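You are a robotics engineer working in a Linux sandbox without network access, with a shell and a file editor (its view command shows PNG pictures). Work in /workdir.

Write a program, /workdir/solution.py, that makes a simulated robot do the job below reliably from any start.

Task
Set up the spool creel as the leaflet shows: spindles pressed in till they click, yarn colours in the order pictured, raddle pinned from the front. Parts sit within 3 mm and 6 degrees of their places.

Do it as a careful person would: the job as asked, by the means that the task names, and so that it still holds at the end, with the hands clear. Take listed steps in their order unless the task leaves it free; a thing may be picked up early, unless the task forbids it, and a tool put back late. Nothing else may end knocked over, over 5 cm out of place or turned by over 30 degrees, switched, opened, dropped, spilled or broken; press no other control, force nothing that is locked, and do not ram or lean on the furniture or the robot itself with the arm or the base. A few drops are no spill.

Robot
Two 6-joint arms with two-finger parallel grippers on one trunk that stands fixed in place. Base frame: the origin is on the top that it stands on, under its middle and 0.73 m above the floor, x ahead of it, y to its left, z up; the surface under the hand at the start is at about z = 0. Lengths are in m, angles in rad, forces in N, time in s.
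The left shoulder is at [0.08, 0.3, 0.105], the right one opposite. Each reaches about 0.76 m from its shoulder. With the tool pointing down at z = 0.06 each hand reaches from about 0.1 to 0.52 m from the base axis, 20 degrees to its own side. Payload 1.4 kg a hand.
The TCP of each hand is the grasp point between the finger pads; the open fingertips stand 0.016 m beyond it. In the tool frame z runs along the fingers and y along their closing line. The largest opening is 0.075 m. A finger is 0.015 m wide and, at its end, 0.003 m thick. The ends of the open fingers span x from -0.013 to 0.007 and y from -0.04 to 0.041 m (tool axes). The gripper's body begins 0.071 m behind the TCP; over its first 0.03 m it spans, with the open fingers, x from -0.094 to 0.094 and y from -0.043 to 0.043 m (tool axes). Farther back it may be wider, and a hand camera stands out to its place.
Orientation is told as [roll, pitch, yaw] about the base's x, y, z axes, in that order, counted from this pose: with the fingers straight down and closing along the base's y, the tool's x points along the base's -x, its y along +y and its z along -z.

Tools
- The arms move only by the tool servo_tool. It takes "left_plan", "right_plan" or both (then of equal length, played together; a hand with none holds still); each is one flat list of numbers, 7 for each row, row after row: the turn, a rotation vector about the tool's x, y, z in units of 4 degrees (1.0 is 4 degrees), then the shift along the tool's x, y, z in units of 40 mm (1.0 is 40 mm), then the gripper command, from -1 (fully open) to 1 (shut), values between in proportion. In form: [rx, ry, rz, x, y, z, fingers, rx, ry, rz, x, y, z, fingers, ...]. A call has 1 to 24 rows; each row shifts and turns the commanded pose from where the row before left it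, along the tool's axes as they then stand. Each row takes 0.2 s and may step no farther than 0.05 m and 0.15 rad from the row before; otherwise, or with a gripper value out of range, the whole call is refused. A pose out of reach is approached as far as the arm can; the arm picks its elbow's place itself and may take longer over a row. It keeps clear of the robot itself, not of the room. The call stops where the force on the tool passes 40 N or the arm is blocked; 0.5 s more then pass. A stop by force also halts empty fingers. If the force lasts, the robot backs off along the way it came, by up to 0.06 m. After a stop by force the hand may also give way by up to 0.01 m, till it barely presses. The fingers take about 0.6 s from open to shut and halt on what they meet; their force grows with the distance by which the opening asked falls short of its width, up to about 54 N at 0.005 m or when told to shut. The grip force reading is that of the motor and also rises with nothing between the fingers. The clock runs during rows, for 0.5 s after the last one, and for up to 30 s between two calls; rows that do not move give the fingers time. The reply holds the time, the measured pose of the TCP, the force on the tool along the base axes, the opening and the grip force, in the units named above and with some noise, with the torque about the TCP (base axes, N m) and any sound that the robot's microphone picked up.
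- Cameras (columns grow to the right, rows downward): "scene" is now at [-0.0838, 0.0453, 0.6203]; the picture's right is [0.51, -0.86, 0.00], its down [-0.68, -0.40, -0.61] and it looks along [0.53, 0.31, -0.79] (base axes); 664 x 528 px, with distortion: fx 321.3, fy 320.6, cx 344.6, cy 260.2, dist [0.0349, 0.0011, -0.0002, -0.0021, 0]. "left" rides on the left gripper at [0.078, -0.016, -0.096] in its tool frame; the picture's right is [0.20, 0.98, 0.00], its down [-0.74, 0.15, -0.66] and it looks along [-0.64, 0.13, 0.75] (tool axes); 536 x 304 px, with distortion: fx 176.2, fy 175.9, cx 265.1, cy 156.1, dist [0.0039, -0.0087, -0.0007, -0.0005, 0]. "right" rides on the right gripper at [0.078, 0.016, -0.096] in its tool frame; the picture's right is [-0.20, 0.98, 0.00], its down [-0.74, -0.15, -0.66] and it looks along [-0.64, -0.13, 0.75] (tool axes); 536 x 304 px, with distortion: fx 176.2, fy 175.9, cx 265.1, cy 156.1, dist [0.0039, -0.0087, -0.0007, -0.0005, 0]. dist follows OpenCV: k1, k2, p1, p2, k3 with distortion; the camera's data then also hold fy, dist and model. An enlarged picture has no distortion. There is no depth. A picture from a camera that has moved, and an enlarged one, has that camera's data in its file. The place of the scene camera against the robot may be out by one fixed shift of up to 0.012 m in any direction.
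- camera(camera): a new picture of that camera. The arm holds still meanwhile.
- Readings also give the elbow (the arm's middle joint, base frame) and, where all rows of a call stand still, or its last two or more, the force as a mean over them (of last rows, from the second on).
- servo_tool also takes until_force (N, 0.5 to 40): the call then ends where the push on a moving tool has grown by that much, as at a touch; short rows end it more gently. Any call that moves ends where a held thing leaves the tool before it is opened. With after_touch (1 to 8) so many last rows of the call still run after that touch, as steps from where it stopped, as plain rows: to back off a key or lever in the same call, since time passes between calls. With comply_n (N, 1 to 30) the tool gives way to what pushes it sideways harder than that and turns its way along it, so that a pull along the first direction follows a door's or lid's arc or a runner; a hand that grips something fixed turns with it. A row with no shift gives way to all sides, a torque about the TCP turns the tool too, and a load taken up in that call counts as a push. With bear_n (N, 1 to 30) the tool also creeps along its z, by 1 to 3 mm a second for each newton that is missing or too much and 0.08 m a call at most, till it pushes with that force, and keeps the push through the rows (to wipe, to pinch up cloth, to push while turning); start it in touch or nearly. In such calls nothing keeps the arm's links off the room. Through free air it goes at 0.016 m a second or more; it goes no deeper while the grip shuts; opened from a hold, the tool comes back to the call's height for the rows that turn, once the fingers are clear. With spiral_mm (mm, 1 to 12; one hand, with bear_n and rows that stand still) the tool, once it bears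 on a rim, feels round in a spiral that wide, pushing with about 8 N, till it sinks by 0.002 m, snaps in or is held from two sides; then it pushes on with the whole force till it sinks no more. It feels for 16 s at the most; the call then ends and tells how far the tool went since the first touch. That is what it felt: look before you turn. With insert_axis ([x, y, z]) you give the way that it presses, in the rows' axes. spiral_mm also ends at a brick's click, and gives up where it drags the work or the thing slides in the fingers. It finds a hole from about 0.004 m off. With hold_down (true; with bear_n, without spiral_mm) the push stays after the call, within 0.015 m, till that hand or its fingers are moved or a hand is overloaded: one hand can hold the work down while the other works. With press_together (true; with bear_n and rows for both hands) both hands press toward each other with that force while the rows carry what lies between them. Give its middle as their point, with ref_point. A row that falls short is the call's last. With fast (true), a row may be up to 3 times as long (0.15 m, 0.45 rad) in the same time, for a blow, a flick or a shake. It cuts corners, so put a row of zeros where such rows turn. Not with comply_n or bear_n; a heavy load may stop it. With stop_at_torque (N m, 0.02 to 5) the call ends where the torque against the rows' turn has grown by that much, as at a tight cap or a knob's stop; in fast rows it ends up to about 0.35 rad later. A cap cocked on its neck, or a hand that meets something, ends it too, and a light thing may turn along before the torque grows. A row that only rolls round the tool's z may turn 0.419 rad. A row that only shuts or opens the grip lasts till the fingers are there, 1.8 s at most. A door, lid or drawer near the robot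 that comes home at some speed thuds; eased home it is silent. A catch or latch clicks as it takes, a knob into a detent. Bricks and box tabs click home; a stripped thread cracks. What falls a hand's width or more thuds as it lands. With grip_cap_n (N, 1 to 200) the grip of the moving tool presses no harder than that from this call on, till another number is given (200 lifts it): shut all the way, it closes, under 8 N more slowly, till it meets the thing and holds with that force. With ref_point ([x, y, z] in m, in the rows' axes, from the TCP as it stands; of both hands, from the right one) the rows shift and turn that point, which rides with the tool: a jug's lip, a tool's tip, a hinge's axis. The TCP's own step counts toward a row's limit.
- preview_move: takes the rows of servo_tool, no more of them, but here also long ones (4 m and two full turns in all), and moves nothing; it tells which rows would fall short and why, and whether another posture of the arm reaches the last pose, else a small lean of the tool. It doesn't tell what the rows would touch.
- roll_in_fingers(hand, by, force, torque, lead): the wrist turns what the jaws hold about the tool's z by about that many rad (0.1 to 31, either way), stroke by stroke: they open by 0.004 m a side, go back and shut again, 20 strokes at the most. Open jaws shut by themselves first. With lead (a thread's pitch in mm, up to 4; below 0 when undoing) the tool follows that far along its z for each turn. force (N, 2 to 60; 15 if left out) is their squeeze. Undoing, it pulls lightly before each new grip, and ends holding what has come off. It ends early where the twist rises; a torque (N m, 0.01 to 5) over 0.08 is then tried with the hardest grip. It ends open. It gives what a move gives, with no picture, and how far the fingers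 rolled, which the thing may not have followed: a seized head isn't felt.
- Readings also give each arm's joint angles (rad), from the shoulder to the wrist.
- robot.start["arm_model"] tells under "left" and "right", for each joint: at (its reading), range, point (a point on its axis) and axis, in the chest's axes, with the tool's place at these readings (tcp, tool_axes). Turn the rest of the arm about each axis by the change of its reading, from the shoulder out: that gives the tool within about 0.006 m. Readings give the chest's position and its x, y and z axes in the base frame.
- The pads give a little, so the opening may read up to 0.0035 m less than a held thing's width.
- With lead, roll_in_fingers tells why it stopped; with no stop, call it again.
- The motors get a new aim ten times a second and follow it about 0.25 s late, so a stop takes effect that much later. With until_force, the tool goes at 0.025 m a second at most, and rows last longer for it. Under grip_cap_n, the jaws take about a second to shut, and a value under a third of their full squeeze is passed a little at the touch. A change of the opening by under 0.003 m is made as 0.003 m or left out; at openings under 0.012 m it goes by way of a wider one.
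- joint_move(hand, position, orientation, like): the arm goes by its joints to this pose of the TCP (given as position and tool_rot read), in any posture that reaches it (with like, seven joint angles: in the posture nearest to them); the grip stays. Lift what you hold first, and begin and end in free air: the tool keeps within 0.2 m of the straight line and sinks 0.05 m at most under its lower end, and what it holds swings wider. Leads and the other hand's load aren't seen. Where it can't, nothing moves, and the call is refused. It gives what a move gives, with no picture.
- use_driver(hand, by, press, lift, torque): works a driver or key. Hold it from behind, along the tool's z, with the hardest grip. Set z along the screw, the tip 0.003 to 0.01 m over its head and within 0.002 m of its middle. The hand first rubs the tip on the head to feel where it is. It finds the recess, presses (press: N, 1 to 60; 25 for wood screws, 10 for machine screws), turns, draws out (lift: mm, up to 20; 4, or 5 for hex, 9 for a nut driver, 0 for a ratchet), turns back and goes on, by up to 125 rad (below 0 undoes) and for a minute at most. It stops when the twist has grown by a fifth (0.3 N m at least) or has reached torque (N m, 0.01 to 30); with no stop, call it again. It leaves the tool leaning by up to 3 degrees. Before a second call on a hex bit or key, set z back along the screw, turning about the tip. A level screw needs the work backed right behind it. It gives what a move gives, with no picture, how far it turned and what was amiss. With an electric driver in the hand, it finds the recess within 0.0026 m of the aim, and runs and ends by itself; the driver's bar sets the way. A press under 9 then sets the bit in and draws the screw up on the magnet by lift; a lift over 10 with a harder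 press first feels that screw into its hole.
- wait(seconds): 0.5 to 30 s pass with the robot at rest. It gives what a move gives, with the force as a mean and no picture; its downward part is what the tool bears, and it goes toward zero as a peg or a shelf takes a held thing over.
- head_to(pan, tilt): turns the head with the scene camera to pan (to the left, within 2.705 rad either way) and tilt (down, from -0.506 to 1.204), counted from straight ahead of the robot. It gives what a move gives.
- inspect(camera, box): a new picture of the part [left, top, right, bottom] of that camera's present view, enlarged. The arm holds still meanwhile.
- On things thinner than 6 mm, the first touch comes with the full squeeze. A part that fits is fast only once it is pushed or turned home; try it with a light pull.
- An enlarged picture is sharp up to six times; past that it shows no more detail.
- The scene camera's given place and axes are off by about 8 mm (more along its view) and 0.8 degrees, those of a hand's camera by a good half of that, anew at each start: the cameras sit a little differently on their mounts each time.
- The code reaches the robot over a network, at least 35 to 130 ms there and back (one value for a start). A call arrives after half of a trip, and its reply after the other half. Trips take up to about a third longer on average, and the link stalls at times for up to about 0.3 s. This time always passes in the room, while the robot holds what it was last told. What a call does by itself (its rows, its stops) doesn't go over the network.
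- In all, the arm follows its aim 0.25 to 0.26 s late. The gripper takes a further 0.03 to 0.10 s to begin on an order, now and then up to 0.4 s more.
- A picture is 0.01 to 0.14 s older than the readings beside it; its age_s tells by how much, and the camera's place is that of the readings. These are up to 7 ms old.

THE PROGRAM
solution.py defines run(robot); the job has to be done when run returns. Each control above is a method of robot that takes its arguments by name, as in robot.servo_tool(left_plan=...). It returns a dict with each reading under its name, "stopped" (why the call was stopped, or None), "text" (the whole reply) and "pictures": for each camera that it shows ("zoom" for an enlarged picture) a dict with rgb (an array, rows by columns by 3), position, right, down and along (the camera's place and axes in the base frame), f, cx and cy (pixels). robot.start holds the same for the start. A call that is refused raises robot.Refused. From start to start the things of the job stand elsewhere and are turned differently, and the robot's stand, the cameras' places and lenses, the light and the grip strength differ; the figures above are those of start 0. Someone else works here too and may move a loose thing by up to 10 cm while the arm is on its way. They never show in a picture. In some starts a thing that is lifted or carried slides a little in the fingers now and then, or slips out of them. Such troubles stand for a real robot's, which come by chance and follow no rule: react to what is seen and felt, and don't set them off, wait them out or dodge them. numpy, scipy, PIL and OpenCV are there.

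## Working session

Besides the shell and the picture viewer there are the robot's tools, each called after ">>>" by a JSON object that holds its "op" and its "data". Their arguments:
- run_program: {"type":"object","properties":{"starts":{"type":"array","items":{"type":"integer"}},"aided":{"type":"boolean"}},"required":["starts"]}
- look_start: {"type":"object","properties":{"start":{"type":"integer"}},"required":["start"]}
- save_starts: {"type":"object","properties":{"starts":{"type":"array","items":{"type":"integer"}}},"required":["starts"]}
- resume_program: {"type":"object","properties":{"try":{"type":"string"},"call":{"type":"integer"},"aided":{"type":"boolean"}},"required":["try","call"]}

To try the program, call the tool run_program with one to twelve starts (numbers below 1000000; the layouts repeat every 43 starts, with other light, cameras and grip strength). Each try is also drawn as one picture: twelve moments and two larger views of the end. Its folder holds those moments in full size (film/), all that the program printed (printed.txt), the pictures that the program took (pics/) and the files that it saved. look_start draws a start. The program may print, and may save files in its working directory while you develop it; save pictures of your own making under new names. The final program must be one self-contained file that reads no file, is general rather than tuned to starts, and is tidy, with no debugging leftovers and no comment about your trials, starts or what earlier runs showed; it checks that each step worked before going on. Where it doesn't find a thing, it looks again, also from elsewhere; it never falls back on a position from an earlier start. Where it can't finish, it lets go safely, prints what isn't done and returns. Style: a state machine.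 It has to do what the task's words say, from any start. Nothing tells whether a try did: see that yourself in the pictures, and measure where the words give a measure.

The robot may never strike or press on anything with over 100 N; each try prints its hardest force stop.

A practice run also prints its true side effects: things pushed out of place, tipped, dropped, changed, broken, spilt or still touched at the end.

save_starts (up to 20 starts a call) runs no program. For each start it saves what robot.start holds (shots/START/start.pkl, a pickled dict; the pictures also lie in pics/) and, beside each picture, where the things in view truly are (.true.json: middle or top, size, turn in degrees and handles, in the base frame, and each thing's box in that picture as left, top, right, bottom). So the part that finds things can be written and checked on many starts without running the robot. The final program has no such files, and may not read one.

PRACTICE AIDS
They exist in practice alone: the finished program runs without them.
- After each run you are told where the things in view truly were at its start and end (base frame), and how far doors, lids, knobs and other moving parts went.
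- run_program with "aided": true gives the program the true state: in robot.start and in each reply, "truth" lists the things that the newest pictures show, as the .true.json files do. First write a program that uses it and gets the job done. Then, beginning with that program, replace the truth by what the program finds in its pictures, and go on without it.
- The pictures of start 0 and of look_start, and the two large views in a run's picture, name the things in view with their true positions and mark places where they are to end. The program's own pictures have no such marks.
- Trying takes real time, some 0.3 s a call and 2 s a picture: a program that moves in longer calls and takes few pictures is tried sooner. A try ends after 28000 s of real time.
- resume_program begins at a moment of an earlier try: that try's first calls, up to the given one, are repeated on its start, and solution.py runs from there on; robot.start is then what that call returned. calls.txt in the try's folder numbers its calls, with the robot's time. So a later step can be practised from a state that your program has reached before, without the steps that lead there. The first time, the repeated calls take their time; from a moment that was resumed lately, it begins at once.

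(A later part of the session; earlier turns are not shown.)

```bash
cd /workdir; cat src/d_kit.py src/b_body.py
```

```text
# ----------------------------------------------------------------------------------------------
# The kit. A part's origin is the end that goes in first, and its z points out of its seat.
# ----------------------------------------------------------------------------------------------

PAD = np.array([-0.003, 0, 0.003])
DOWN = np.diag([-1.0, 1.0, -1.0])
Grasp = collections.namedtuple("Grasp", "tool width cost")


def grasps(width, heights, tilts, azimuth=0, along=(0,), pad=PAD):
    """Tool poses in a part's frame. heights maps where the pads may sit to what that costs."""
    found = []
    for (height, cost), tilt, aside in itertools.product(heights.items(), tilts, along):
        at = flat_pose(0, 0, azimuth * DEG) @ pose((aside, 0, height), turn(-EY * tilt * DEG) @ DOWN)
        found.append(Grasp(at @ pose(-np.array(pad)), width, cost))
    return found


class Kind:
    """A sort of thing.

    tints are the colours that it shows, turns tells how many turns about its z look alike, tips by which
    angles (about x, about y) it is tipped when it rests on a level, and grain how finely it is searched for.
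    """

    def __init__(self, name, shape, tints, turns=1, tips=((0, 0),), grain=0.005):
        self.name, self.shape, self.tints, self.round, self.grain = name, shape, np.array(tints), turns > 2, grain
        self.turns = np.array([flat_pose(0, 0, 2 * np.pi * k / turns) for k in range(turns)])
        self.corners = shape.corners()
        self.middle = self.corners.mean(0)
        inner = np.random.default_rng(0).uniform(shape.low, shape.high, (3000, 3))
        self.core = inner[shape.distance(inner) < -0.0015][:60]
        tipped = [pose(rotation=turn(np.r_[tip, 0] * DEG)) for tip in tips]
        self.rests = [shifted(rest, -EZ * shape.lowest(rest)) for rest in tipped]
        self.slots = []

    def balls(self):
        skin = self.shape.skin(0.009)
        return np.c_[skin, np.tile((0.001, -0.008), (len(skin), 1))]

    def alike(self, a, b, within):
        """Tells whether two poses look the same."""
        return norm((a @ self.turns - b) @ np.c_[self.corners, np.ones(8)].T, 1).max(1).min() < within


class Part(Kind):
    """A sort of thing that is to be put into a seat.

    It is held by one of the grasps in holds, with the force squeeze.
    On the way there its feet meet mouths at these heights over the seat, a taper as long as lead
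    guides them in, stir is how widely it feels for them, and push is the force that seats it at the most.
    The fingers open by release to let go. Where they can't follow it all the way, it is let go at another of
    the stops and one of the pushes does the rest. It is home when it is measured no more than play over the seat.
    """

    def __init__(self, name, shape, tints, turns, tips, grain, holds, mouths, lead, stir, push, play,
                 squeeze=200, feet=((0, 0, 0),), release=0.008, stops=(0,), pushes=()):
        super().__init__(name, shape, tints, turns, tips, grain)
        hand = np.vstack([hand_balls((0.078, y, -0.096)) for y in (0.016, -0.016)])
        self.grasps = [g for g in holds if (shape.distance(apply(g.tool, hand[:, :3])) - hand[:, 3]).min() > 0.004]
        self.mouths, self.lead, self.push, self.play, self.squeeze = mouths, lead, push, play, squeeze
        self.stir, self.feet = np.array(stir), np.array(feet, float)
        self.release, self.stops, self.pushes = release, stops, pushes


class Thing:
    """A thing in the room. It follows its base, the thing that it sits in."""

    def __init__(self, kind, placed):
        self.kind, self.local, self.base, self.colour, self.home = kind, placed, None, None, False
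        self.slots = kind.slots

    @property
    def pose(self):
        return self.base.pose @ self.local if self.base else self.local

    @pose.setter
    def pose(self, placed):
        self.local = inverse(self.base.pose) @ placed if self.base else placed

    def sit_in(self, base):
        placed, self.base = self.pose, base
        self.pose = placed

    @contextlib.contextmanager
    def supposed_at(self, placed):
        """Lets a plan be tried with the thing at another pose."""
        before, self.pose = self.local, placed
        yield
        self.local = before

    @property
    def pivot(self):
        """The point of its own that it turns about when it gives."""
        return np.zeros(3) if self.home else self.kind.middle

    @property
    def name(self):
        return f"{self.colour} {self.kind.name}" if self.colour else self.kind.name

    @property
    def middle(self):
        return apply(self.pose, self.kind.middle)

    def corners(self):
        return apply(self.pose, self.kind.corners)


def socket(shape, x, y, z, half_x, half_y):
    return shape.loop(np.array([(x + a * half_x, y + b * half_y, z) for a, b in ((1, 1), (-1, 1), (-1, -1), (1, -1))]), EZ)


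def board_shape():
    shape = Shape().box((-0.087, -0.17, 0), (0.087, 0.17, BOARD_TOP))
    for x, y in HOLES:
        shape.ring((x, y, BOARD_TOP), 2, 0.0041, 1)
    for x, y in SOCKETS:
        socket(shape, x, y, BOARD_TOP, 0.0092, 0.0072)
    return shape


def holder_shape():
    shape = Shape().box((-0.0219, -0.0523, 0), (0.0219, 0.0523, 0.0177))
    for y in (0.0325, -0.0325):
        socket(shape, 0, y, 0.0177, 0.01, 0.008)
    return shape


def rests_shape():
    shape = Shape()
    for y, side in itertools.product((0.09, -0.09), (1, -1)):
        near, far = sorted((side * 0.006, side * 0.0148))
        shape.box((near, y - 0.0118, 0), (far, y + 0.0118, 0.0171))
    return shape


def leaflet_shape():
    shape = Shape(0.004).box((0, -0.2105, 0), (0.03, 0.2105, 0.302), False)
    shape.loop([(0, -0.2105, 0), (0, 0.2105, 0), (0, 0.2105, 0.302), (0, -0.2105, 0.302)])
    for y in (-0.101, 0, 0.101):
        shape.line((0, y, 0.0075), (0, y, 0.271))
    for z in (0.1395, 0.271):
        shape.line((0, -0.2, z), (0, 0.2, z))
    return shape.loop(on_leaflet(np.array([(1, 1), (-1, 1), (-1, -1), (1, -1)]) * (0.087, 0.17)))


def on_leaflet(points):
    """Where the leaflet's view from above shows points of the base."""
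    return (0, -0.1514, 0.0655) + 0.267 * np.c_[np.zeros(len(points)), points[:, ::-1]]


def spindle_shape():
    shape = Shape().rod((0, 0), 2, 0, 0.0143, 0.004, (False, False)).rod((0, 0), 2, 0.0143, 0.0252, 0.0119)
    return shape.rod((0, 0), 2, 0.0252, 0.103, 0.004, (False, False)).rod((0, 0), 2, 0.103, 0.106, 0.002, edges=False)


def spool_shape():
    shape = Shape().rod((0, 0), 2, 0.002, 0.066, 0.0218).rod((0, 0), 2, 0, 0.068, 0.007, edges=False)
    return shape.ring((0, 0, 0.068), 2, 0.0046, 1).ring((0, 0, 0), 2, 0.0046, -1)


def post_shape():
    shape = Shape().box((-0.009, -0.007, 0.0016), (0.009, 0.007, 0.016)).box((-0.007, -0.005, 0), (0.007, 0.005, 0.002), False)
    shape.box((-0.01475, -0.01175, 0.016), (0.01475, 0.01175, 0.0617), False)
    half = [(0.01475, 0.016), (0.01475, 0.0856), (0.00555, 0.0856), (0.00555, 0.0617)]
    shape.prism(half + [(-x, z) for x, z in half[::-1]], 1, -0.01175, 0.01175)
    for side in (1, -1):
        near, far = sorted((side * 0.00555, side * 0.01475))
        shape.box((near, -0.01175, 0.0617), (far, 0.01175, 0.0856), False)
        shape.ring((side * 0.015, 0, POST_EYE), 0, 0.0035, side)
    return shape


def raddle_shape():
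    shape = Shape().box((-0.0049, -0.1222, 0), (0.0049, 0.1222, 0.009), False).box((-0.0049, -0.15, 0.009), (0.0049, 0.15, 0.0294), False)
    half = [(0.1222, 0), (0.1222, 0.009), (0.1499, 0.009), (0.1499, 0.0294)]
    shape.prism(half + [(-y, z) for y, z in half[::-1]], 0, -0.0049, 0.0049)
    for end in (1, -1):
        for side in (1, -1):
            shape.ring((side * 0.005, end * 0.135, RADDLE_EYE), 0, 0.0038, side)
        for y in (0.025, 0.05, 0.075, 0.1):
            shape.rod((0, end * y), 2, 0.0294, 0.049, 0.0019, (False, False))
    return shape


def pin_shape():
    shape = Shape(0.001).rod((0, 0), 2, 0.0025, 0.035, 0.003, (False, False)).rod((0, 0), 2, 0.036, 0.048, 0.0079)
    shape.rod((0, 0), 2, 0, 0.0025, 0.0016, edges=False).rod((0, 0), 2, 0.035, 0.051, 0.0049, edges=False)
    return shape.ring((0, 0, 0), 2, 0.0016).ring((0, 0, 0.051), 2, 0.0049, 1)


BOARD_TOP = 0.024
POST_EYE = 0.073
RADDLE_EYE = 0.0191
HOLES = np.array([(0.058, 0.125), (0, 0.075), (0.058, 0.025), (0, -0.025), (0.058, -0.075), (0, -0.125)])
SOCKETS = np.array([(-0.062, 0.135), (-0.062, -0.135)])

# Tints are redness, blueness and lightness: logarithms of ratios, counted from the table's colour.
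PAPER, PALE_WOOD = (-0.22, 0.4, 0.4), (-0.12, 0.19, 0.15)
YARNS = {"blue": (-0.5, 1.0, -1.05), "orange": (0.36, -0.5, 0), "cream": (-0.14, 0.26, 0.05), "green": (-0.43, -0.3, -0.55),
         "yellow": (0.06, -0.8, 0), "red": (1.03, 0.46, -0.9), "pink": (0.36, 0.57, -0.2), "purple": (0.32, 0.92, -0.9)}

BOARD = Kind("base", board_shape(), [(0, -0.02, 0.28), (-0.08, 0.05, 0.28), (-0.17, 0.1, 0.25)], grain=0.009)
LEAFLET = Kind("leaflet", leaflet_shape(), [PAPER], 1, [(0, 30)], 0.009)
RACK = Kind("spindle rack", Shape().box((-0.015, -0.09, 0), (0.015, 0.09, 0.0177)), [PALE_WOOD], 2)
HOLDER = Kind("post holder", holder_shape(), [PALE_WOOD], 2)
BLOCK = Kind("pin block", Shape().box((-0.0124, -0.0449, 0), (0.0124, 0.0449, 0.0396)), [PALE_WOOD])
RESTS = Kind("raddle rests", rests_shape(), [(-0.09, 0.13, -0.2)], 2, grain=0.004)

SPINDLE = Part("spindle", spindle_shape(), [(-0.2, 0.38, -0.9), (-0.08, 0.21, 0)], 24, [(0, 95.8)], 0.004,
               grasps(0.008, {0.058: 0, 0.07: 0.15, 0.085: 0.4, 0.097: 0.8}, range(0, 76, 15))
               + grasps(0.008, {0.05: 1.5, 0.062: 1.5}, (-60, -50), pad=(0.002, 0, 0.011))
               + grasps(0.008, {0.05: 2}, (75, 90), pad=(0, 0, 0.01)),
               mouths=(0.014,), lead=0.001, stir=(0.0018, 0.0018, 0), push=33, play=0.002)
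SPOOL = Part("spool", spool_shape(), list(YARNS.values()), 24, [(0, 0), (0, 90)], 0.005,
             grasps(0.044, {0.04: 0, 0.052: 0.1}, range(-30, 76, 15)) + grasps(0.044, {0.04: 0.6}, (-60, -45, 90)),
             mouths=(0.08,), lead=0.003, stir=(0.0015, 0.0015, 0), push=3, play=0.003, squeeze=25)
POST = Part("post", post_shape(), [(0.24, -0.1, -0.7), (0.11, 0.08, -0.4)], 2, [(0, 0), (0, 90), (90, 0)], 0.004,
            grasps(0.024, {0.048: 0}, range(-60, 76, 15)) + grasps(0.03, {0.055: 0, 0.075: 0.15}, range(-60, 76, 15), 90)
            + grasps(0.024, {0.048: 0.4}, (-60, -50, 60, 70, 90), pad=(0, 0, 0.008))
            + grasps(0.03, {0.055: 0.4, 0.072: 0.5}, (-60, -50, 60, 70, 90), 90, pad=(0, 0, 0.009))
            + grasps(0.024, {0.048: 0.8}, (50, 60, 70), pad=(-0.004, 0, 0.012))
            + grasps(0.03, {0.055: 0.8, 0.07: 0.9}, (50, 60, 70), 90, pad=(-0.004, 0, 0.012))
            + grasps(0.03, {0.08: 1}, range(-30, 46, 15), 90, pad=(0, 0, 0.009))
            + grasps(0.024, {0.077: 2}, range(-15, 46, 15), 0, (0.01, -0.01), pad=(0, 0, 0.009))
            + grasps(0.024, {0.028: 1.5}, (-90, 90, 105), pad=(0, 0, 0.009))
            + grasps(0.03, {0.028: 1.5, 0.042: 1}, (-90, 90, 105), 90, pad=(0, 0, 0.009)),
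            mouths=(0.016,), lead=0.002, stir=(0.0015, 0.0015, 0), push=10, play=0.003)
RADDLE = Part("raddle", raddle_shape(), [(-0.1, 0.13, 0.2)], 2, [(0, 0), (0, 90)], 0.006,
              grasps(0.01, {0.02: 0}, range(-45, 46, 15), 90, (0, 0.037, -0.037, 0.062, -0.062))
              + grasps(0.01, {0.02: 3}, range(-45, 61, 15), 90, (0.113, -0.113, 0.138, -0.138)),
              mouths=(0.0236, 0.009), lead=0.002, stir=(0.0015, 0.002, 0.01), push=8, play=0.0045, feet=((0, 0.135, 0), (0, -0.135, 0)))
PIN = Part("pin", pin_shape(), [(0.65, 0.33, -0.2)], 24, [(0, 90)], 0.003,
           grasps(0.016, {0.0505: 0, 0.0525: 0.3, 0.055: 0.8}, range(-70, 31, 10))
           + grasps(0.016, {0.048: 0, 0.051: 0.5}, range(60, 121, 10))
           + grasps(0.016, {0.049: 0.8, 0.052: 1}, (-90, -80, -70, 70, 80, 90, 100, 110), pad=(0, 0, 0.012))
           + grasps(0.016, {0.055: 2}, (-80,), pad=(0, 0, 0.012)),
           mouths=(0.0348, 0.0249), lead=0.0015, stir=(0.0015, 0.0015, 0), push=0, play=0.0022, release=0.018, stops=(0.0015, 0.008),
           pushes=grasps(0, {0.051: 0}, (-10, 0, 10), pad=(0, 0, 0.016)) + grasps(0, {0.051: 0}, (70, 80, 90), pad=(0.007, 0, 0.01))
           + grasps(0, {0.0515: 0}, (-40, -50, -60), pad=(-0.0135, 0, 0.01))
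           + grasps(0, {0.0535: 0.5}, (-75,), pad=(-0.0117, 0, 0.012)) + grasps(0, {0.0555: 1.5}, (-90,), pad=(-0.0095, 0, 0.0145)))

FROM_BEHIND = grasps(0, {0: 0}, (-90, -100, -110), pad=(0.007, 0, 0.01))

LEAFLET.rests[0][2, 3] = 0.002
LEAFLET.core[:, 0] = 0.002
KIT = {BOARD: 1, LEAFLET: 1, HOLDER: 1, POST: 2, BLOCK: 1, RACK: 2, RADDLE: 1, SPINDLE: 6, PIN: 2, RESTS: 1, SPOOL: len(YARNS)}
PARTS = [kind for kind in KIT if isinstance(kind, Part)]
FIXTURES = [kind for kind in KIT if kind not in PARTS]
RACK.slots = [(SPINDLE, pose((0, y, 0.004))) for y in (0.07, 0, -0.07)]
HOLDER.slots = [(POST, pose((0, y, 0.002))) for y in (0.0325, -0.0325)]
BLOCK.slots = [(PIN, pose((0.0207, y, 0.028), turn(-EY * 92 * DEG))) for y in (0.027, -0.027)]


# ----------------------------------------------------------------------------------------------
# The arms: kinematics and bodies. Joint angles count from the upper arm upright, the rest level.
# ----------------------------------------------------------------------------------------------

JOINT_AXES = (2, 1, 1, 1, 2, 0)
JOINT_PLACES = np.array([(0, 0, 0), (0.02, 0, 0.105), (0, 0, 0.264), (0.245, 0, 0.06), (0.074, 0, 0), (0, 0, 0)])
JOINT_LOW = np.array([-2.58, -1.536, -1.25, -1.536, -1.536, -2.059])
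JOINT_HIGH = np.array([2.58, 2.059, 1.483, 1.536, 1.536, 2.059])
FLANGE = pose((0.166, 0, -0.044), turn(EY * np.pi / 2))
WIDEST = 0.075
FINGERTIP = 0.016


def link_poses(q):
    """Poses of the six links in the arm's base frame, the last one being the tool's. q: (..., 6)."""
    q = np.asarray(q, float)
    poses = []
    for j, axis in enumerate(JOINT_AXES):
        step = np.zeros(q.shape[:-1] + (4, 4)) + pose(JOINT_PLACES[j])
        u, v = (axis + 1) % 3, (axis + 2) % 3
        step[..., u, u] = step[..., v, v] = np.cos(q[..., j])
        step[..., v, u], step[..., u, v] = np.sin(q[..., j]), -np.sin(q[..., j])
        poses.append(poses[-1] @ step if poses else step)
    poses[-1] = poses[-1] @ FLANGE
    return np.stack(poses, -3)


def tool_pose(q):
    return link_poses(q)[..., -1, :, :]


def joints_for(tools):
    """Joint angles for tool poses in the arm's base frame; not a number where out of reach."""
    wrist = tools @ inverse(FLANGE)
    x, y, z = np.moveaxis(wrist[..., :3, 3], -1, 0)
    swing = np.arctan2(y, x)
    cosine, sine = np.cos(swing)[..., None], np.sin(swing)[..., None]
    ahead = cosine * wrist[..., 0, :3] + sine * wrist[..., 1, :3]
    aside = cosine * wrist[..., 1, :3] - sine * wrist[..., 0, :3]
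    pitch = wrapped(np.arctan2(-wrist[..., 2, 0], ahead[..., 0]) - np.pi / 2) + np.pi / 2
    out = np.hypot(x, y) - JOINT_PLACES[1, 0] - JOINT_PLACES[4, 0] * np.cos(pitch)
    up = z - JOINT_PLACES[1, 2] + JOINT_PLACES[4, 0] * np.sin(pitch)
    upper, fore, span = JOINT_PLACES[2, 2], norm(JOINT_PLACES[3]), np.hypot(out, up)
    with np.errstate(invalid="ignore"):
        shoulder = np.arctan2(out, up) - np.arccos((span ** 2 + upper ** 2 - fore ** 2) / (2 * span * upper))
        elbow = np.arccos((span ** 2 - upper ** 2 - fore ** 2) / (2 * upper * fore))
    elbow = elbow - np.arctan2(JOINT_PLACES[3, 0], JOINT_PLACES[3, 2])
    return np.stack([swing, shoulder, elbow, pitch - shoulder - elbow, np.arcsin(np.clip(aside[..., 0], -1, 1)),
                     np.arctan2(-aside[..., 2], aside[..., 1])], -1)


def joint_room(q):
    """Angle left to the nearest joint limit; below zero where the pose is out of reach."""
    return np.nan_to_num(np.minimum(q - JOINT_LOW, JOINT_HIGH - q).min(-1), nan=-1.0)


def finger_section(z):
    """Thickness of a finger, and the x of its slanted edge, at a z of the tool's frame."""
    return (np.interp(z, (-0.058, -0.028, -0.008, 0.016), (0.024, 0.014, 0.007, 0.003)),
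            np.interp(z, (-0.05, -0.035, 0.016), (-0.095, -0.055, -0.008)))


def finger_balls(opening):
    """Balls (x, y, z, radius, margin) that fill both fingers. The margin counts against the guarded zones."""
    balls = []
    for z in (0.0135, 0.009, 0.004, -0.0015, -0.008, -0.016, -0.026, -0.038, -0.05):
        thickness, slant = finger_section(z)
        radius = max(thickness / 2, 0.0025)
        first, last = 0.007 - radius, slant + radius
        for x in np.linspace(first, last, int((first - last) / (1.7 * radius)) + 2):
            balls += [(x, side * (opening + thickness) / 2, z, radius, 0.007) for side in (1, -1)]
    return np.array(balls)


def hand_balls(camera):
    """Balls that fill the gripper's body and its camera."""
    body = [(x, y, -0.07, 0.018, 0.01) for x in (-0.08, -0.056, -0.031, -0.007) for y in (-0.028, 0, 0.028)]
    motor = [(-0.044, 0, z, 0.034, -0.003) for z in (-0.11, -0.14, -0.17)]
    seat = np.array(camera) + (0.005, 0, -0.016)
    return np.array(body + motor + [(*seat, 0.023, -0.005), (0.048, seat[1], -0.107, 0.012, 0), (0.02, seat[1], -0.1, 0.012, 0)])


def guard_distance(points, links):
    """Distance of rows of points from the zones round an arm's foot, shoulder and upper arm that the robot bars hands from."""
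    foot = np.abs(points) - (0.04, 0.11, 0.061)
    shoulder = points - (links[:, 0] @ (0.015, 0, 0.105, 1))[:, None, :3]
    upper = (points - links[:, 1, None, :3, 3]) @ links[:, 1, :3, :3]
    upper[..., 2] -= upper[..., 2].clip(0.02, 0.26)
    return np.minimum.reduce([norm(foot.clip(0), -1), norm(shoulder, -1) - 0.056, norm(upper, -1) - 0.046])


def gripper_shape(opening):
    """What the gripper hides from its camera."""
    shape = Shape().box((-0.094, -0.043, -0.083), (0.007, 0.043, -0.052), False)
    for side in (1, -1):
        for front, back in itertools.pairwise((0.016, 0.01, 0.003, -0.005, -0.014, -0.025, -0.038, -0.052)):
            thickness, slant = finger_section(back)
            inner, outer = sorted((side * opening / 2, side * (opening / 2 + thickness)))
            shape.box((slant, inner, back), (0.007, outer, front), False)
    return shape


def finger_edges(opening):
    """The edges of the fingers that the hand's camera sees."""
    shape = Shape()
    for side in (1, -1):
        def at(x, y, z):
            return x, side * (opening / 2 + y), z
        shape.line(at(0.007, 0.0003, 0.016), at(0.007, 0.0025, 0.016))
        shape.line(at(0.007, 0.0028, 0.014), at(0.007, 0.006, -0.004))
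        shape.line(at(0.007, 0.00715, -0.01), at(0.007, 0.0197, -0.04))
        shape.line(at(-0.0121, 0, 0.012), at(-0.0462, 0.0018, -0.028), (0, -side, 0))
    return shape


LINKS = [
    Shape().rod((0, 0), 2, 0, 0.085, 0.036).rod((0.02, 0.105), 1, -0.037, 0.037, 0.034),
    Shape().box((-0.028, -0.03, 0.02), (0.028, 0.03, 0.25)).rod((0, 0.264), 1, -0.042, 0.042, 0.036),
    Shape().box((0, -0.042, 0), (0.09, 0.042, 0.085)).box((0.09, -0.025, 0.035), (0.275, 0.025, 0.085)),
    Shape().rod((0.074, 0), 2, 0.02, 0.085, 0.032).box((0, -0.035, -0.02), (0.06, 0.035, 0.06)),
    Shape().rod((0, 0), 0, -0.035, 0.04, 0.032),
    Shape().box((-0.094, -0.043, -0.083), (0.007, 0.043, -0.05)).rod((-0.044, 0), 2, -0.175, -0.083, 0.031)
    .box((-0.05, -0.045, -0.05), (0.007, 0.045, FINGERTIP)).box((0, -0.035, -0.13), (0.102, 0.035, -0.094)),
]
LINK_BALLS = {
    1: np.array([(0, 0, z, 0.038) for z in (0.09, 0.135, 0.18, 0.225)] + [(0, 0, 0.264, 0.052)]),
    2: np.array([(0.03, 0, 0.05, 0.055)] + [(x, 0, 0.06, 0.036) for x in (0.1, 0.15, 0.2)] + [(0.245, 0, 0.06, 0.045)]),
    3: np.array([(0.04, 0, 0.045, 0.042), (0.074, 0, 0.055, 0.042)]),
}
```

```bash
cd /workdir; cat src/f_plan.py src/i_seat.py
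```

```text
# ----------------------------------------------------------------------------------------------
# Planning: how to hold a part, and ways that keep clear of everything
# ----------------------------------------------------------------------------------------------

FAR = 0.03
STANDOFF = 0.05
SLACK = 0.018
EASY = 3.8
MAST = Shape().box((-0.07, -0.056, 0), (0.053, 0.056, 0.075)).rod((-0.01, 0), 2, 0, 0.14, 0.036).box((-0.2, -0.028, 0), (0.005, 0.028, 0.55))
TUCKED = np.array([0, -0.25, 0.05, 1.3, 0, 0])

Place = collections.namedtuple("Place", "pose way seat")
Way = collections.namedtuple("Way", "cost risk clear vias")
Hold = collections.namedtuple("Hold", "arm grasp cost tool")
Route = collections.namedtuple("Route", "cost part hold stopover")


class Room:
    """Everything that an arm has to keep clear of."""

    def __init__(self, arms):
        self.arms, self.things, self.clutter = arms, [], None
        self.random = np.random.default_rng(0)

    def shows(self, view, points, skip=()):
        """Tells for each point whether the view has it in plain sight."""
        local = apply(inverse(view.eye), points)
        shown = (local[:, 2] > 0.02) & view.inside(view.pixels(local))
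        solids = [(thing.kind.shape, thing.pose) for thing in self.things if thing not in skip]
        for arm in self.arms:
            own = norm(arm.eye()[:3, 3] - view.eye[:3, 3]) < 0.03
            solids += zip([*LINKS[:-1], gripper_shape(arm.opening) if own else LINKS[-1]], arm.links())
        for shape, placed in solids:
            back = inverse(placed)
            shown[shown] = shape.first_hit(apply(back, view.eye[:3, 3]), apply(back, points[shown]), 0.002) > 1
        return shown

    def of(self, kind):
        return [thing for thing in self.things if thing.kind is kind]

    def arm_distance(self, points):
        """Distance of points from the nearer arm's foot."""
        return np.min([norm(points - arm.stand[:3, 3], -1) for arm in self.arms], 0)

    def crowded(self, thing, depth, skip=()):
        """Tells whether a thing would reach that deep into another one."""
        points = apply(thing.pose, thing.kind.core)
        return any(np.sort(other.kind.shape.distance(apply(inverse(other.pose), points)))[4] < -depth
                   for other in self.things if other not in (thing, thing.base, *skip))

    def space_round(self, fixture):
        """Least distance of a fixture from the other things on the table."""
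        points = apply(fixture.pose, fixture.kind.balls[:, :3])
        others = [thing for thing in self.things if fixture not in (thing, thing.base)]
        return min([thing.kind.shape.distance(apply(inverse(thing.pose), points)).min() for thing in others]
                   + [self.clutter.distance(points).min()])

    def clearance(self, arm, q, opening, load=None, skip=(), seats=()):
        """Least distance of the arm from anything, for each row of q. load is a kind and its grip.

        Things in skip are left out, and the load may touch its seats and the table that they are on.
        The other arm is parked: only one arm at a time leaves its parking place.
        """
        links = arm.links(q)
        sets = [(5, finger_balls(opening)), (5, arm.balls)]
        if load:
            sets.append((5, np.c_[apply(load[1], load[0].balls[:, :3]), load[0].balls[:, 3:]]))
        sets += list(LINK_BALLS.items())
        points = np.concatenate([balls[:, :3] @ links[:, k, :3, :3].transpose(0, 2, 1) + links[:, k, None, :3, 3] for k, balls in sets], 1)
        radii = np.concatenate([balls[:, 3] for _, balls in sets])
        ends = np.cumsum([len(balls) for _, balls in sets])
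        own = np.ones(len(radii), bool)
        own[ends[1]:ends[2]] = not load
        least = np.minimum(np.where(own | (not seats), points[..., 2] - radii, FAR).min(1), FAR)

        wrist_out = ((links[:, 4, :3, 3] - links[:, 0, :3, 3]) * links[:, 0, :3, 0]).sum(1)
        least = np.minimum(least, wrist_out - 0.02)
        hand, read = np.vstack([balls for k, balls in sets if k == 5]), link_poses(q)
        guarded = hand[:, :3] @ read[:, 5, :3, :3].transpose(0, 2, 1) + read[:, 5, None, :3, 3]
        for other in self.arms:
            beside = guarded + arm.stand[:3, 3] - other.stand[:3, 3]
            if np.abs(beside[..., 1]).min() < 0.3:
                distances = guard_distance(beside, read if other is arm else link_poses(other.parked[None]))
                least = np.minimum(least, (distances - hand[:, 3:].sum(1)).min(1))

        others = [(thing.kind.shape, thing.pose, thing in seats) for thing in self.things if thing not in skip]
        others += [(shape, link, False) for other in self.arms if other is not arm for shape, link in zip(LINKS, other.links(other.parked))]
        flat, count = points.reshape(-1, 3), len(radii)
        for shape, placed, seat in others + [(MAST, np.eye(4), False)]:
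            corners = apply(placed, shape.corners())
            near = np.arange(len(flat))
            for axis in (1, 0, 2):
                values, reach = flat[near, axis], radii[near % count] + FAR
                near = near[(values > corners[:, axis].min() - reach) & (values < corners[:, axis].max() + reach)]
            near = near[own[near % count]] if seat else near
            if len(near):
                np.minimum.at(least, near // count, shape.distance(apply(inverse(placed), flat[near])) - radii[near % count])
        if self.clutter:
            least = np.minimum(least, (self.clutter.distance(flat).reshape(-1, count) - radii).min(1).clip(0.004))
        return least

    def holds(self, arm, part, grasp, place, grip, opening):
        """Tool poses that hold the part at a place, one for each turn that looks alike, and their costs.

        Without a grip the part is still to be grasped, and a reserve is kept for how it may come to sit.
        """
        grip, reserve = (inverse(grasp.tool), 1) if grip is None else (grip, 0)
        tools = place.pose @ part.kind.turns @ inverse(grip)
        backed = np.stack([tools @ pose(-EZ * STANDOFF * share) for share in (0, 0.3, 0.6, 1)], 1)
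        lifted = np.stack([tools + pose(place.way * share) - np.eye(4) for share in (0, 0.3, 0.6, 1)], 1)
        q = arm.joints(np.concatenate([backed, lifted], 1))
        room = joint_room(q).min(1)
        costs = np.full(len(tools), np.inf)
        good = (room > 0.01 + 0.03 * reserve) & (np.nan_to_num(q[..., 2], nan=-9).min(1) > -1.2 + 0.15 * reserve) \
            & (np.abs(np.diff(q[:, :4], axis=1)).max((1, 2)) < 0.7 - 0.2 * reserve)
        if good.any():
            empty = self.clearance(arm, q[good, :4].reshape(-1, 6), opening, skip=[part])
            laden = self.clearance(arm, q[good, 4:].reshape(-1, 6), grasp.width, (part.kind, grip), [part], place.seat)
            clear = np.minimum(empty, laden).reshape(-1, 4).min(1)
            at = q[good, 0]
            costs[good] = np.where(clear > -0.0005 + 0.002 * reserve, 0.012 / (clear.clip(0) + 0.001), np.inf) + 0.06 / room[good].clip(0, 0.3) \
                + 0.15 * at[:, 5] ** 2 + 0.4 * at[:, 4] ** 2 + 0.5 * np.minimum(at[:, 2] + 0.3, 0) ** 2
        return tools, costs

    def hold(self, arm, part, grasp, place, picking=False, grip=None):
        """The best way to hold the part at a place with a grasp; its cost is infinite if there is none."""
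        tools, costs = self.holds(arm, part, grasp, place, grip, grasp.width + (SLACK if picking else part.kind.release))
        return Hold(arm, grasp, costs.min(), tools[costs.argmin()])

    def best_push(self, part, pushes, place):
        """The best of some poses of the shut fingers on a part at a place."""
        holds = [self.hold(arm, part, push, place) for arm in self.arms for push in pushes]
        return min(holds, key=lambda hold: hold.cost + hold.grasp.cost + 0.4 * np.nan_to_num(norm(hold.arm.joints(hold.tool) - hold.arm.q)))

    def least_cost(self, kind, hold_by):
        """What the best grasp of a kind costs, where hold_by(arm, grasp) gives the hold."""
        least = 20
        for grasp, arm in itertools.product(sorted(kind.grasps, key=lambda grasp: grasp.cost), self.arms):
            if least > max(EASY, grasp.cost + 1):
                least = min(least, grasp.cost + hold_by(arm, grasp).cost)
        return least

    def hold_to_slide(self, spool, shift):
        """The best hold on a seated spool for sliding the base. The wrist bears the less, the more the fingers point that way."""
        board, found = spool.base, []
        start = board.pose
        for share in (0, 0.5, 1):
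            board.pose = shifted(start, share * shift)
            found.append([Hold(arm, grasp, cost, tool) for arm in self.arms for grasp in spool.kind.grasps for tool, cost in
                          zip(*self.holds(arm, spool, grasp, Place(spool.pose, 0 * EZ, self.things), None, grasp.width + SLACK))])
        board.pose = start
        holds = [along[0]._replace(cost=max(hold.cost for hold in along) + 6 * norm(np.cross(along[0].tool[:3, 2], unit(shift)))) for along in zip(*found)]
        return min(holds, key=lambda hold: hold.cost)

    def hold_over(self, arm, part, grasp, place, grip=None):
        """The best way to put the part down at a place. A slim one may be let go just over it, to keep the fingers off the table."""
        for drop in (0, 0.007, 0.014) if part.kind in (PIN, SPINDLE) else (0,):
            hold = self.hold(arm, part, grasp, place._replace(pose=shifted(place.pose, EZ * drop)), True, grip)
            if hold.cost < np.inf:
                break
        return hold._replace(cost=hold.cost + 60 * drop)

    def side_views(self, arm, thing):
        """Joint angles at which the hand's camera has a thing in view from its side, the nearest first."""
        q = self.viewpoints(arm, thing.middle, 0.2)
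        slant = unit((arm.tool(q) @ arm.seat())[:, :3, 3] - thing.middle) @ thing.pose[:3, 2]
        q = q[(slant > -0.1) & (slant < 0.75)]
        return q[np.argsort(norm(q - arm.q, 1))]

    def viewpoints(self, arm, target, distance):
        """Joint angles at which the hand's camera has a point in plain view, the handiest first."""
        seat = arm.seat()
        ahead = seat[:3, 3] + distance * unit(np.array([-0.4, -0.3 * np.sign(seat[1, 3]), 1]))
        outward = np.arctan2(*(target - arm.stand[:3, 3])[1::-1])
        tools = np.array([pose(target, turn(EZ * (outward + yaw * DEG)) @ turn(-EY * tilt * DEG) @ DOWN) @ pose(-ahead)
                          for yaw in range(-120, 121, 20) for tilt in range(-45, 61, 15)])
        q = arm.joints(tools)
        q = q[(joint_room(q) > 0.1) & (tools[:, 2, 3] > (0.18 if arm.held else 0.13))]
        q = q[self.clearance(arm, q, arm.opening, arm.load, [arm.held]) > 0.02] if len(q) else q
        return q[np.argsort(0.3 * q[:, 5] ** 2 + q[:, 4] ** 2 + 0.1 / joint_room(q).clip(0, 0.4))]

    @staticmethod
    def raised(arm, q, height):
        """Joint angles with the tool so much higher, leaning outward as far as it needs to."""
        tool = shifted(arm.tool(q), EZ * height)
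        across = np.array([np.sin(q[0]), -np.cos(q[0]), 0])
        found = arm.joints(np.array([nudged(tool, np.r_[0, 0, 0, across * lean]) for lean in np.arange(0, 1.2, 0.1)]))
        return next((row for row in found if joint_room(row) > 0.04), q)

    def way(self, arm, goal, opening):
        """Joint angles to pass through so as to reach the goal, or None."""
        start, load, skip = arm.q, arm.load, [arm.held]
        ends = np.array([start, goal])
        end_room, end_at = self.clearance(arm, ends, opening, load, skip), arm.tool(ends)[:, :3, 3]
        lowest = np.vstack([apply(arm.grip, arm.held.kind.corners) if load else np.zeros((0, 3)), [EZ * FINGERTIP]])

        def heights(q):
            tools = arm.tool(q)
            return (lowest @ tools[:, 2, :3].T + tools[:, 2, 3]).min(0)

        def judge(vias):
            legs = list(itertools.pairwise([start, *vias, goal]))
            lengths = [np.abs((b - a) * (0.5, 0.5, 0.4, 0.25, 0.2, 0.15)).sum() for a, b in legs]
            q = np.vstack([np.linspace(a, b, int(length / 0.025) + 3) for (a, b), length in zip(legs, lengths)])
            away, clear = arm.tool(q)[:, None, :3, 3] - end_at, self.clearance(arm, q, opening, load, skip)
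            short, too_short = (np.maximum(np.minimum(most, (end_room + growth * norm(away, -1)).min(1) - 0.003) - clear, 0)
                                for most, growth in ((0.022, 0.2), (0.013, 0.06)))
            low = np.minimum(0.1, (heights(ends) + norm(away[..., :2], -1)).min(1) - 0.01) - heights(q)
            risk = 8 * max(low.max(), 0) + 30 * short.sum() + 5 * too_short.any()
            return Way(sum(lengths) + 0.1 * len(vias) + risk, risk, not too_short.any(), vias)

        def tucked(q):
            return np.r_[q[0], TUCKED[1:]]

        ups = [[self.raised(arm, q, height) for height in (0.05, 0.1, 0.15)] for q in ends]
        choices = [[q] for q in ups[0] + ups[1]] + [[a, b] for a in ups[0] for b in ups[1]]
        choices += [[ups[0][k], tucked(start), tucked(goal), ups[1][k]] for k in (0, 1)]
        choices += [[ups[0][1], tucked((start + goal) / 2), ups[1][1]]]
        ways = [judge([])]
        if ways[0].cost > 0.3:
            ways += map(judge, choices)
        for attempt in range(300):
            ways.sort(key=lambda way: way.cost)
            if ways[0].clear and ways[0].risk < 0.15 + 0.02 * attempt:
                return [*ways[0].vias, goal]
            vias = np.array([start, *ways[self.random.integers(min(4, len(ways)))].vias, goal])
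            if len(vias) == 2 or (len(vias) < 7 and self.random.random() < 0.3):
                k = self.random.integers(1, len(vias))
                vias = np.insert(vias, k, self.raised(arm, (vias[k - 1] + vias[k]) / 2, self.random.uniform(0, 0.08)), 0)
            else:
                vias += self.random.normal(0, self.random.choice((0.05, 0.2)), vias.shape) * (self.random.random((len(vias), 1)) < 0.5)
            ways.append(judge(list(np.clip(vias[1:-1], JOINT_LOW + 0.1, JOINT_HIGH - 0.05))))
        return None


# ----------------------------------------------------------------------------------------------
# Where the parts go
# ----------------------------------------------------------------------------------------------

class Seat:
    """A place on the base for a part. under lists the seats of the parts that it goes onto."""

    def __init__(self, name, kind, room, spot, under=(), colour=None):
        self.name, self.kind, self.room, self.spot, self.under, self.colour = name, kind, room, spot, under, colour
        self.board, self.spin, self.setbacks = room.of(BOARD)[0], np.eye(4), 0

    @property
    def part(self):
        """The part that is in it, home or not, or None."""
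        return next((part for part in self.room.of(self.kind)
                     if part.base is self.board and norm((part.local - self.spot)[:3, 3]) < 0.035), None)

    @property
    def done(self):
        return self.part is not None and self.part.home

    def takes(self, part):
        if self.part:
            return part is self.part
        return part.kind is self.kind and part.colour == self.colour and part.base is not self.board

    def loose(self):
        """The seated parts that it goes onto, with how far they may be from where they were seen last."""
        return {seat.part: np.array([0.0002] * 3 + [0.008, 0.008, 0 if seat.kind.round else 0.01]) for seat in self.under[:1] if self.kind is not RADDLE}

    def pose(self):
        """The part's pose at home, moved over to the spindle's tip or the post's hole as they truly stand."""
        home = self.board.pose @ self.spot @ self.spin
        if self.kind is SPOOL:
            return shifted(home, (apply(self.under[0].part.pose, EZ * 0.106) - apply(home, EZ * 0.08)) * (1, 1, 0))
        if self.kind is PIN:
            return shifted(home, apply(self.under[0].part.pose, EZ * POST_EYE) - apply(home, EZ * 0.02))
        return home

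    def place(self, stop):
        """Where the part is let go, so far short of home."""
        home = self.pose()
        return Place(home @ pose(EZ * stop), home[:3, 2] * (self.kind.mouths[0] + 0.012 - stop), [self.board] + [seat.part for seat in self.under])

    def hold(self, arm, part, grasp, grip=None):
        """The best way to bring a part here with a grasp, and the stop at which it is let go."""
        for rank, stop in enumerate(self.kind.stops):
            hold = self.room.hold(arm, part, grasp, self.place(stop), grip=grip)
            if hold.cost < np.inf:
                break
        return hold._replace(cost=hold.cost + 5 * rank), stop


def seats_as_pictured(room, colours):
    """The seats for each step of the leaflet; within a step, those farthest from the robot come first."""
    holes = np.argsort(-HOLES[:, 0], kind="stable")
    spindles = [Seat(f"spindle {k + 1}", SPINDLE, room, pose((*HOLES[k], 0.01))) for k in holes]
    spools = [Seat(f"{colours[k]} spool", SPOOL, room, pose((*HOLES[k], 0.036)), [under], colours[k]) for k, under in zip(holes, spindles)]
    posts = [Seat(f"{side} post", POST, room, pose((*at, 0.008))) for side, at in zip(("left", "right"), SOCKETS)]
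    raddle = Seat("raddle", RADDLE, room, pose((SOCKETS[0, 0], 0, 0.061)), posts)
    pins = [Seat(f"{side} pin", PIN, room, post.spot @ pose((0.02, 0, POST_EYE), turn(-EY * np.pi / 2)), [post, raddle])
            for side, post in zip(("left", "right"), posts)]
    return [spindles, spools, posts, [raddle], pins]


def source_of(part, room):
    """The place that a part is taken from: out of a fixture along its own z, else straight up."""
    if part.base and part.base.kind is BLOCK:
        return Place(part.pose, part.pose[:3, 2] * (depth_in_block(part) + 0.006), room.things)
    return Place(part.pose, part.pose[:3, 2] * (part.kind.mouths[0] + 0.01) if part.base else EZ * 0.027, room.things)


def depth_in_block(pin):
    return pin.local[0, 3] - BLOCK.shape.low[0]


def pushed_out(pin):
    """A pin's pose when its tip is about flush with the back of its block."""
    return pin.pose @ pose(EZ * (pin.local[0, 3] - BLOCK.shape.high[0] - 0.001))


def behind(pin, room):
    """The place at which the fingers end that push a pin out, short of the block."""
    return Place(pushed_out(pin) @ pose(-EZ * 0.003), -pin.pose[:3, 2] * 0.016, room.things)


def stopovers(part, room):
    """Free places on the table where a part can be put down to be taken anew, the best first."""
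    kind, grid, found = part.kind, table_grid((0.3, 0), 0.8, 0.01), []
    points = grid.reshape(-1, 3) + EZ * 0.01
    free = np.min([thing.kind.shape.distance(apply(inverse(thing.pose), points)) for thing in room.things if thing is not part]
                  + [room.arm_distance(points) - 0.08, room.clutter.bare_round(points), MAST.distance(points) - 0.03, points[:, 0] - 0.03],
                  0).reshape(grid.shape[:2])
    spots = grid[::3, ::3].reshape(-1, 3)
    handy = -0.4 * np.min([np.abs(norm(spots - arm.stand[:3, 3], 1) - 0.33) for arm in room.arms], 0) - 0.1 * norm(spots - part.middle, 1)
    for rest in kind.rests:
        for yaw in range(0, 360 // len(kind.turns) if rest[2, 2] > 0.9 else 360, 30):
            placed = flat_pose(0, 0, yaw * DEG) @ shifted(rest, -apply(rest, kind.middle) * (1, 1, 0))
            outline = np.unique(np.round(apply(placed, kind.balls[:, :3])[:, :2] / 0.01).astype(int), axis=0)
            space = np.min([np.roll(free, -cell, (0, 1))[::3, ::3].ravel() for cell in outline], 0)
            merit = np.where(space > 0.03, np.minimum(space, 0.09) + handy, -np.inf)
            for _ in range(4):
                k = merit.argmax()
                found.append((merit[k], Place(shifted(placed, spots[k]), EZ * 0.027, [part])))
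                merit[norm(spots - spots[k], 1) < 0.15] = -np.inf
    return [place for merit, place in sorted(found, key=lambda entry: -entry[0]) if merit > -np.inf]


def cheapest_route(seat, parts):
    """The best part, arm and grasp for a seat, with a stopover on the table if no grasp suits both ends."""
    room, best = seat.room, Route(np.inf, parts[0], None, None)
    ways = [(arm, grasp, grasp.cost + 0.4 * arm.is_parked + arm.trouble[seat, k])
            for arm in room.arms for k, grasp in enumerate(seat.kind.grasps)]
    endings = [(cost + seat.hold(arm, parts[0], grasp)[0].cost, arm, grasp) for arm, grasp, cost in ways]
    endings = sorted((ending for ending in endings if ending[0] < np.inf), key=lambda ending: ending[0])
    for (cost, arm, grasp), part in itertools.product(endings, parts):
        if cost + 0.6 < best.cost:
            hold = room.hold(arm, part, grasp, source_of(part, room), True)
            if cost + hold.cost < best.cost:
                best = Route(cost + hold.cost, part, hold, None)
    for part in parts[:2] if best.cost > 9 and endings else ():
        starts = [(cost, room.hold(arm, part, grasp, source_of(part, room), True)) for arm, grasp, cost in ways]
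        starts = sorted(((cost + hold.cost, hold) for cost, hold in starts if hold.cost < np.inf), key=lambda start: start[0])[:6]
        for place in stopovers(part, room) if starts else ():
            first, hold = min(((cost + room.hold_over(hold.arm, part, hold.grasp, place).cost, hold) for cost, hold in starts), key=lambda start: start[0])
            for cost, arm, grasp in endings:
                if first + cost + 0.6 < best.cost:
                    total = first + cost + room.hold(arm, part, grasp, place, True).cost
                    best = Route(total, part, hold, place) if total < best.cost else best
    return best
```

```bash
cd /workdir; cat t_mos.py; ls runs/050_start1 runs/050_start39 | head -150 | tr '\n' ' '; cat rg.sh
```

```text
"""python3 t_mos.py [-v] RUNDIR...: the survey on the first saved mosaic"""
import sys,glob; ARGS=sys.argv[1:]
import os; os.makedirs(f'/tmp/m{os.getpid()}',exist_ok=True); os.chdir(f'/tmp/m{os.getpid()}')
src=open('/workdir/sim.py').read()
exec(open('/workdir/solution.py').read()); exec(open('/workdir/stub.py').read())
exec(src[src.index('def lying'):src.index('def find_board')])
def note(*a):
    if '-v' in ARGS and a[0] in('FOUND','   found?','leaflet'): print(*a)
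trace_sight=lambda *a: None
def setup(d,k=0):
    f=sorted(glob.glob(f'/workdir/runs/{d}/mos*.png'))[k]; name,F,c,eye=pickle.load(open(f[:-3]+'pkl','rb'))
    job,_,_=load_job(f.replace('mos','mj')[:-3]+'pkl',None); view=View(cv2.imread(f)[:,:,::-1],F,c,eye)
    return job,view
def judge(w,s):
    B,T=world(s%43); M=B@inverse(w.board.pose); out=[]
    for t in w.room.things:
        e=min([norm(apply(M,t.middle)-u.middle)*1000 for u in T if u.kind is t.kind and u.colour==t.colour]+[999])
        if e>(30 if t.kind is LEAFLET or t.colour in('pink','purple') else 10) and not(t.colour in('pink','purple') and e<150): out.append('FALSE %s %s'%(t.name,(t.middle*1000).round().astype(int)))
    miss=['%s'%(u.name) for u in T if not any(t.kind is u.kind and t.colour==u.colour and (norm(apply(M,t.middle)-u.middle)<0.03 or u.colour in('pink','purple')) for t in w.room.things)]
    return '%s | missing %s'%(', '.join(out),', '.join(miss))
if __name__=='__main__':
  for d in [a for a in ARGS if a[0]!='-']:
    job,view=setup(d); w=job.shop; w.head.mosaic=lambda n: view; t0=time.time(); s=int(d.split('start')[1])
    ok=w.find_board()
    print(d,'%.0fs'%(time.time()-t0),('' if w.colours else 'NOCOL ')+judge(w,s) if ok else 'NO BOARD',flush=True)
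    if '-p' in ARGS and ok:
        h=(w.room.clutter.distances==0).sum(-1); b=w.room.clutter.bare
        im=np.dstack([np.uint8(h*10),np.uint8((b>0)*70+(b>.04)*70),np.uint8(h*10)])[::-1,::-1]
        cv2.imwrite('/workdir/view/c_%d.png'%s,cv2.resize(im,None,fx=4,fy=4,interpolation=0))
runs/050_start1: calls.txt ck0048.pkl ck0068.pkl ck0071.pkl ck0102.pkl ck0120.pkl ck0123.pkl ck0169.pkl ck0187.pkl ck0189.pkl ck0221.pkl ck0235.pkl ck0238.pkl ck0257.pkl ck0279.pkl ck0281.pkl ck0299.pkl ck0320.pkl ck0322.pkl ck0354.pkl ck0373.pkl ck0375.pkl ck0396.pkl ck0409.pkl ck0425.pkl ck0427.pkl ck0447.pkl ck0468.pkl ck0470.pkl ck0492.pkl ck0588.pkl ck0611.pkl ck0614.pkl ck0634.pkl ck0656.pkl ck0659.pkl ck0677.pkl film film.png fit001.jpg fit002.jpg fit003.jpg fit004.jpg fit005.jpg fit006.jpg fit007.jpg fit008.jpg fit009.jpg fit010.jpg fit011.jpg fit012.jpg fit013.jpg fit014.jpg fit015.jpg fit016.jpg fit017.jpg fit018.jpg fit019.jpg fit020.jpg fit021.jpg fit022.jpg fit023.jpg fit024.jpg fit025.jpg fit026.jpg fit027.jpg fit028.jpg fit029.jpg fit030.jpg fit031.jpg fit032.jpg fit033.jpg fit034.jpg fit035.jpg fit036.jpg fit037.jpg fit038.jpg fit039.jpg fit040.jpg fit041.jpg fit042.jpg fit043.jpg fit044.jpg fit045.jpg fit046.jpg fit047.jpg fit048.jpg fit049.jpg fit050.jpg fit051.jpg fit052.jpg fit053.jpg fit054.jpg fit055.jpg fit056.jpg fit057.jpg fit058.jpg fit059.jpg fit060.jpg fit061.jpg fit062.jpg fit063.jpg fit064.jpg fit065.jpg fit066.jpg fit067.jpg fit068.jpg fit069.jpg fit070.jpg fit071.jpg fit072.jpg fit073.jpg fit074.jpg fit075.jpg fit076.jpg fit077.jpg fit078.jpg fit079.jpg fit080.jpg fit081.jpg fit082.jpg fit083.jpg fit084.jpg fit085.jpg fit086.jpg fit087.jpg fit088.jpg fit089.jpg fit090.jpg fit091.jpg fit092.jpg fit093.jpg fit094.jpg fit095.jpg fit096.jpg fit097.jpg fit098.jpg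 fit099.jpg fit100.jpg fit101.jpg fit102.jpg fit103.jpg fit104.jpg fit105.jpg fit106.jpg fit107.jpg fit108.jpg fit109.jpg fit110.jpg #!/bin/bash
# rg.sh RUNDIR from to [width] [regex]
awk -v a=$2 -v b=$3 '{n=substr($1,2)+0; if(n>=a&&n<=b)print}' /workdir/runs/$1/out.txt | grep -v sweep | grep -E "${5:-.}" | cut -c1-${4:-200}
```

```bash
cd /workdir; ls runs/050_start1 | grep -E 'mos|mj' | tr '\n' ' '; echo; ls runs/050_start39 | grep -E 'mos|mj' | tr '\n' ' '; echo; grep -E "FOUND|SETBACK|STATE.*search" runs/050_start1/out.txt | grep -E "spool|SETBACK|search" | cut -c1-170 | head -70
```

```text
mj0018.pkl mj0032.pkl mj0048.pkl mj0409.pkl mj0505.pkl mj0511.pkl mj0517.pkl mj0523.pkl mj0529.pkl mj0535.pkl mj0541.pkl mj0552.pkl mj0562.pkl mj0570.pkl mj0577.pkl mj0588.pkl mj0690.pkl mj0698.pkl mj0707.pkl mj0713.pkl mj0720.pkl mj0726.pkl mj0733.pkl mj0740.pkl mj0748.pkl mj0754.pkl mj0763.pkl mj0775.pkl mj0782.pkl mj0791.pkl mos0018.pkl mos0018.png mos0032.pkl mos0032.png mos0048.pkl mos0048.png mos0409.pkl mos0409.png mos0505.pkl mos0505.png mos0511.pkl mos0511.png mos0517.pkl mos0517.png mos0523.pkl mos0523.png mos0529.pkl mos0529.png mos0535.pkl mos0535.png mos0541.pkl mos0541.png mos0552.pkl mos0552.png mos0562.pkl mos0562.png mos0570.pkl mos0570.png mos0577.pkl mos0577.png mos0588.pkl mos0588.png mos0690.pkl mos0690.png mos0698.pkl mos0698.png mos0707.pkl mos0707.png mos0713.pkl mos0713.png mos0720.pkl mos0720.png mos0726.pkl mos0726.png mos0733.pkl mos0733.png mos0740.pkl mos0740.png mos0748.pkl mos0748.png mos0754.pkl mos0754.png mos0763.pkl mos0763.png mos0775.pkl mos0775.png mos0782.pkl mos0782.png mos0791.pkl mos0791.png 
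mj0018.pkl mj0032.pkl mj0047.pkl mj0055.pkl mj0105.pkl mj0161.pkl mj0212.pkl mj0221.pkl mj0267.pkl mj0638.pkl mj0647.pkl mj0655.pkl mj0661.pkl mj0671.pkl mj0678.pkl mj0688.pkl mj0697.pkl mj0703.pkl mj0711.pkl mj0721.pkl mj0732.pkl mj0742.pkl mj0748.pkl mj0754.pkl mj0853.pkl mj0862.pkl mj0872.pkl mj0882.pkl mj0893.pkl mj0899.pkl mj0905.pkl mj0911.pkl mj0919.pkl mj0927.pkl mj0936.pkl mj0945.pkl mj0951.pkl mj0963.pkl mos0018.pkl mos0018.png mos0032.pkl mos0032.png mos0047.pkl mos0047.png mos0055.pkl mos0055.png mos0105.pkl mos0105.png mos0161.pkl mos0161.png mos0212.pkl mos0212.png mos0221.pkl mos0221.png mos0267.pkl mos0267.png mos0638.pkl mos0638.png mos0647.pkl mos0647.png mos0655.pkl mos0655.png mos0661.pkl mos0661.png mos0671.pkl mos0671.png mos0678.pkl mos0678.png mos0688.pkl mos0688.png mos0697.pkl mos0697.png mos0703.pkl mos0703.png mos0711.pkl mos0711.png mos0721.pkl mos0721.png mos0732.pkl mos0732.png mos0742.pkl mos0742.png mos0748.pkl mos0748.png mos0754.pkl mos0754.png mos0853.pkl mos0853.png mos0862.pkl mos0862.png mos0872.pkl mos0872.png mos0882.pkl mos0882.png mos0893.pkl mos0893.png mos0899.pkl mos0899.png mos0905.pkl mos0905.png mos0911.pkl mos0911.png mos0919.pkl mos0919.png mos0927.pkl mos0927.png mos0936.pkl mos0936.png mos0945.pkl mos0945.png mos0951.pkl mos0951.png mos0963.pkl mos0963.png 
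[18 22s] FOUND blue spool 0.88 [266. 615.  34.] yaw 0  
[18 22s] FOUND red spool 0.86 [320. 523.  34.] yaw 0  
[18 22s] FOUND yellow spool 0.81 [153. 558.  34.] yaw 0  
[18 22s] FOUND purple spool 0.87 [181. 629.  34.] yaw 0  
[18 22s] FOUND pink spool 0.79 [270. 704.  34.] yaw 0  
[18 22s] FOUND cream spool 0.73 [370. 622.  34.] yaw 0  
[396 506s] STATE search cpu 68 wall 873 mem 309
[409 515s] FOUND cream spool 0.78 [370. 623.  34.] yaw 0  
[492 617s] STATE search cpu 79 wall 1028 mem 309
[511 639s] FOUND green spool 0.81 [ 38. 650.  34.] yaw 0  
[517 645s] FOUND red spool 0.63 [313. 492.  46.] yaw -34 lying 
[535 665s] FOUND cream spool 0.77 [352. 294.  46.] yaw 94 lying 
[588 766s] SETBACK search no part for the orange spool is to be found
[677 876s] STATE search cpu 105 wall 1359 mem 335
[791 1053s] SETBACK search no part for the orange spool is to be found
```

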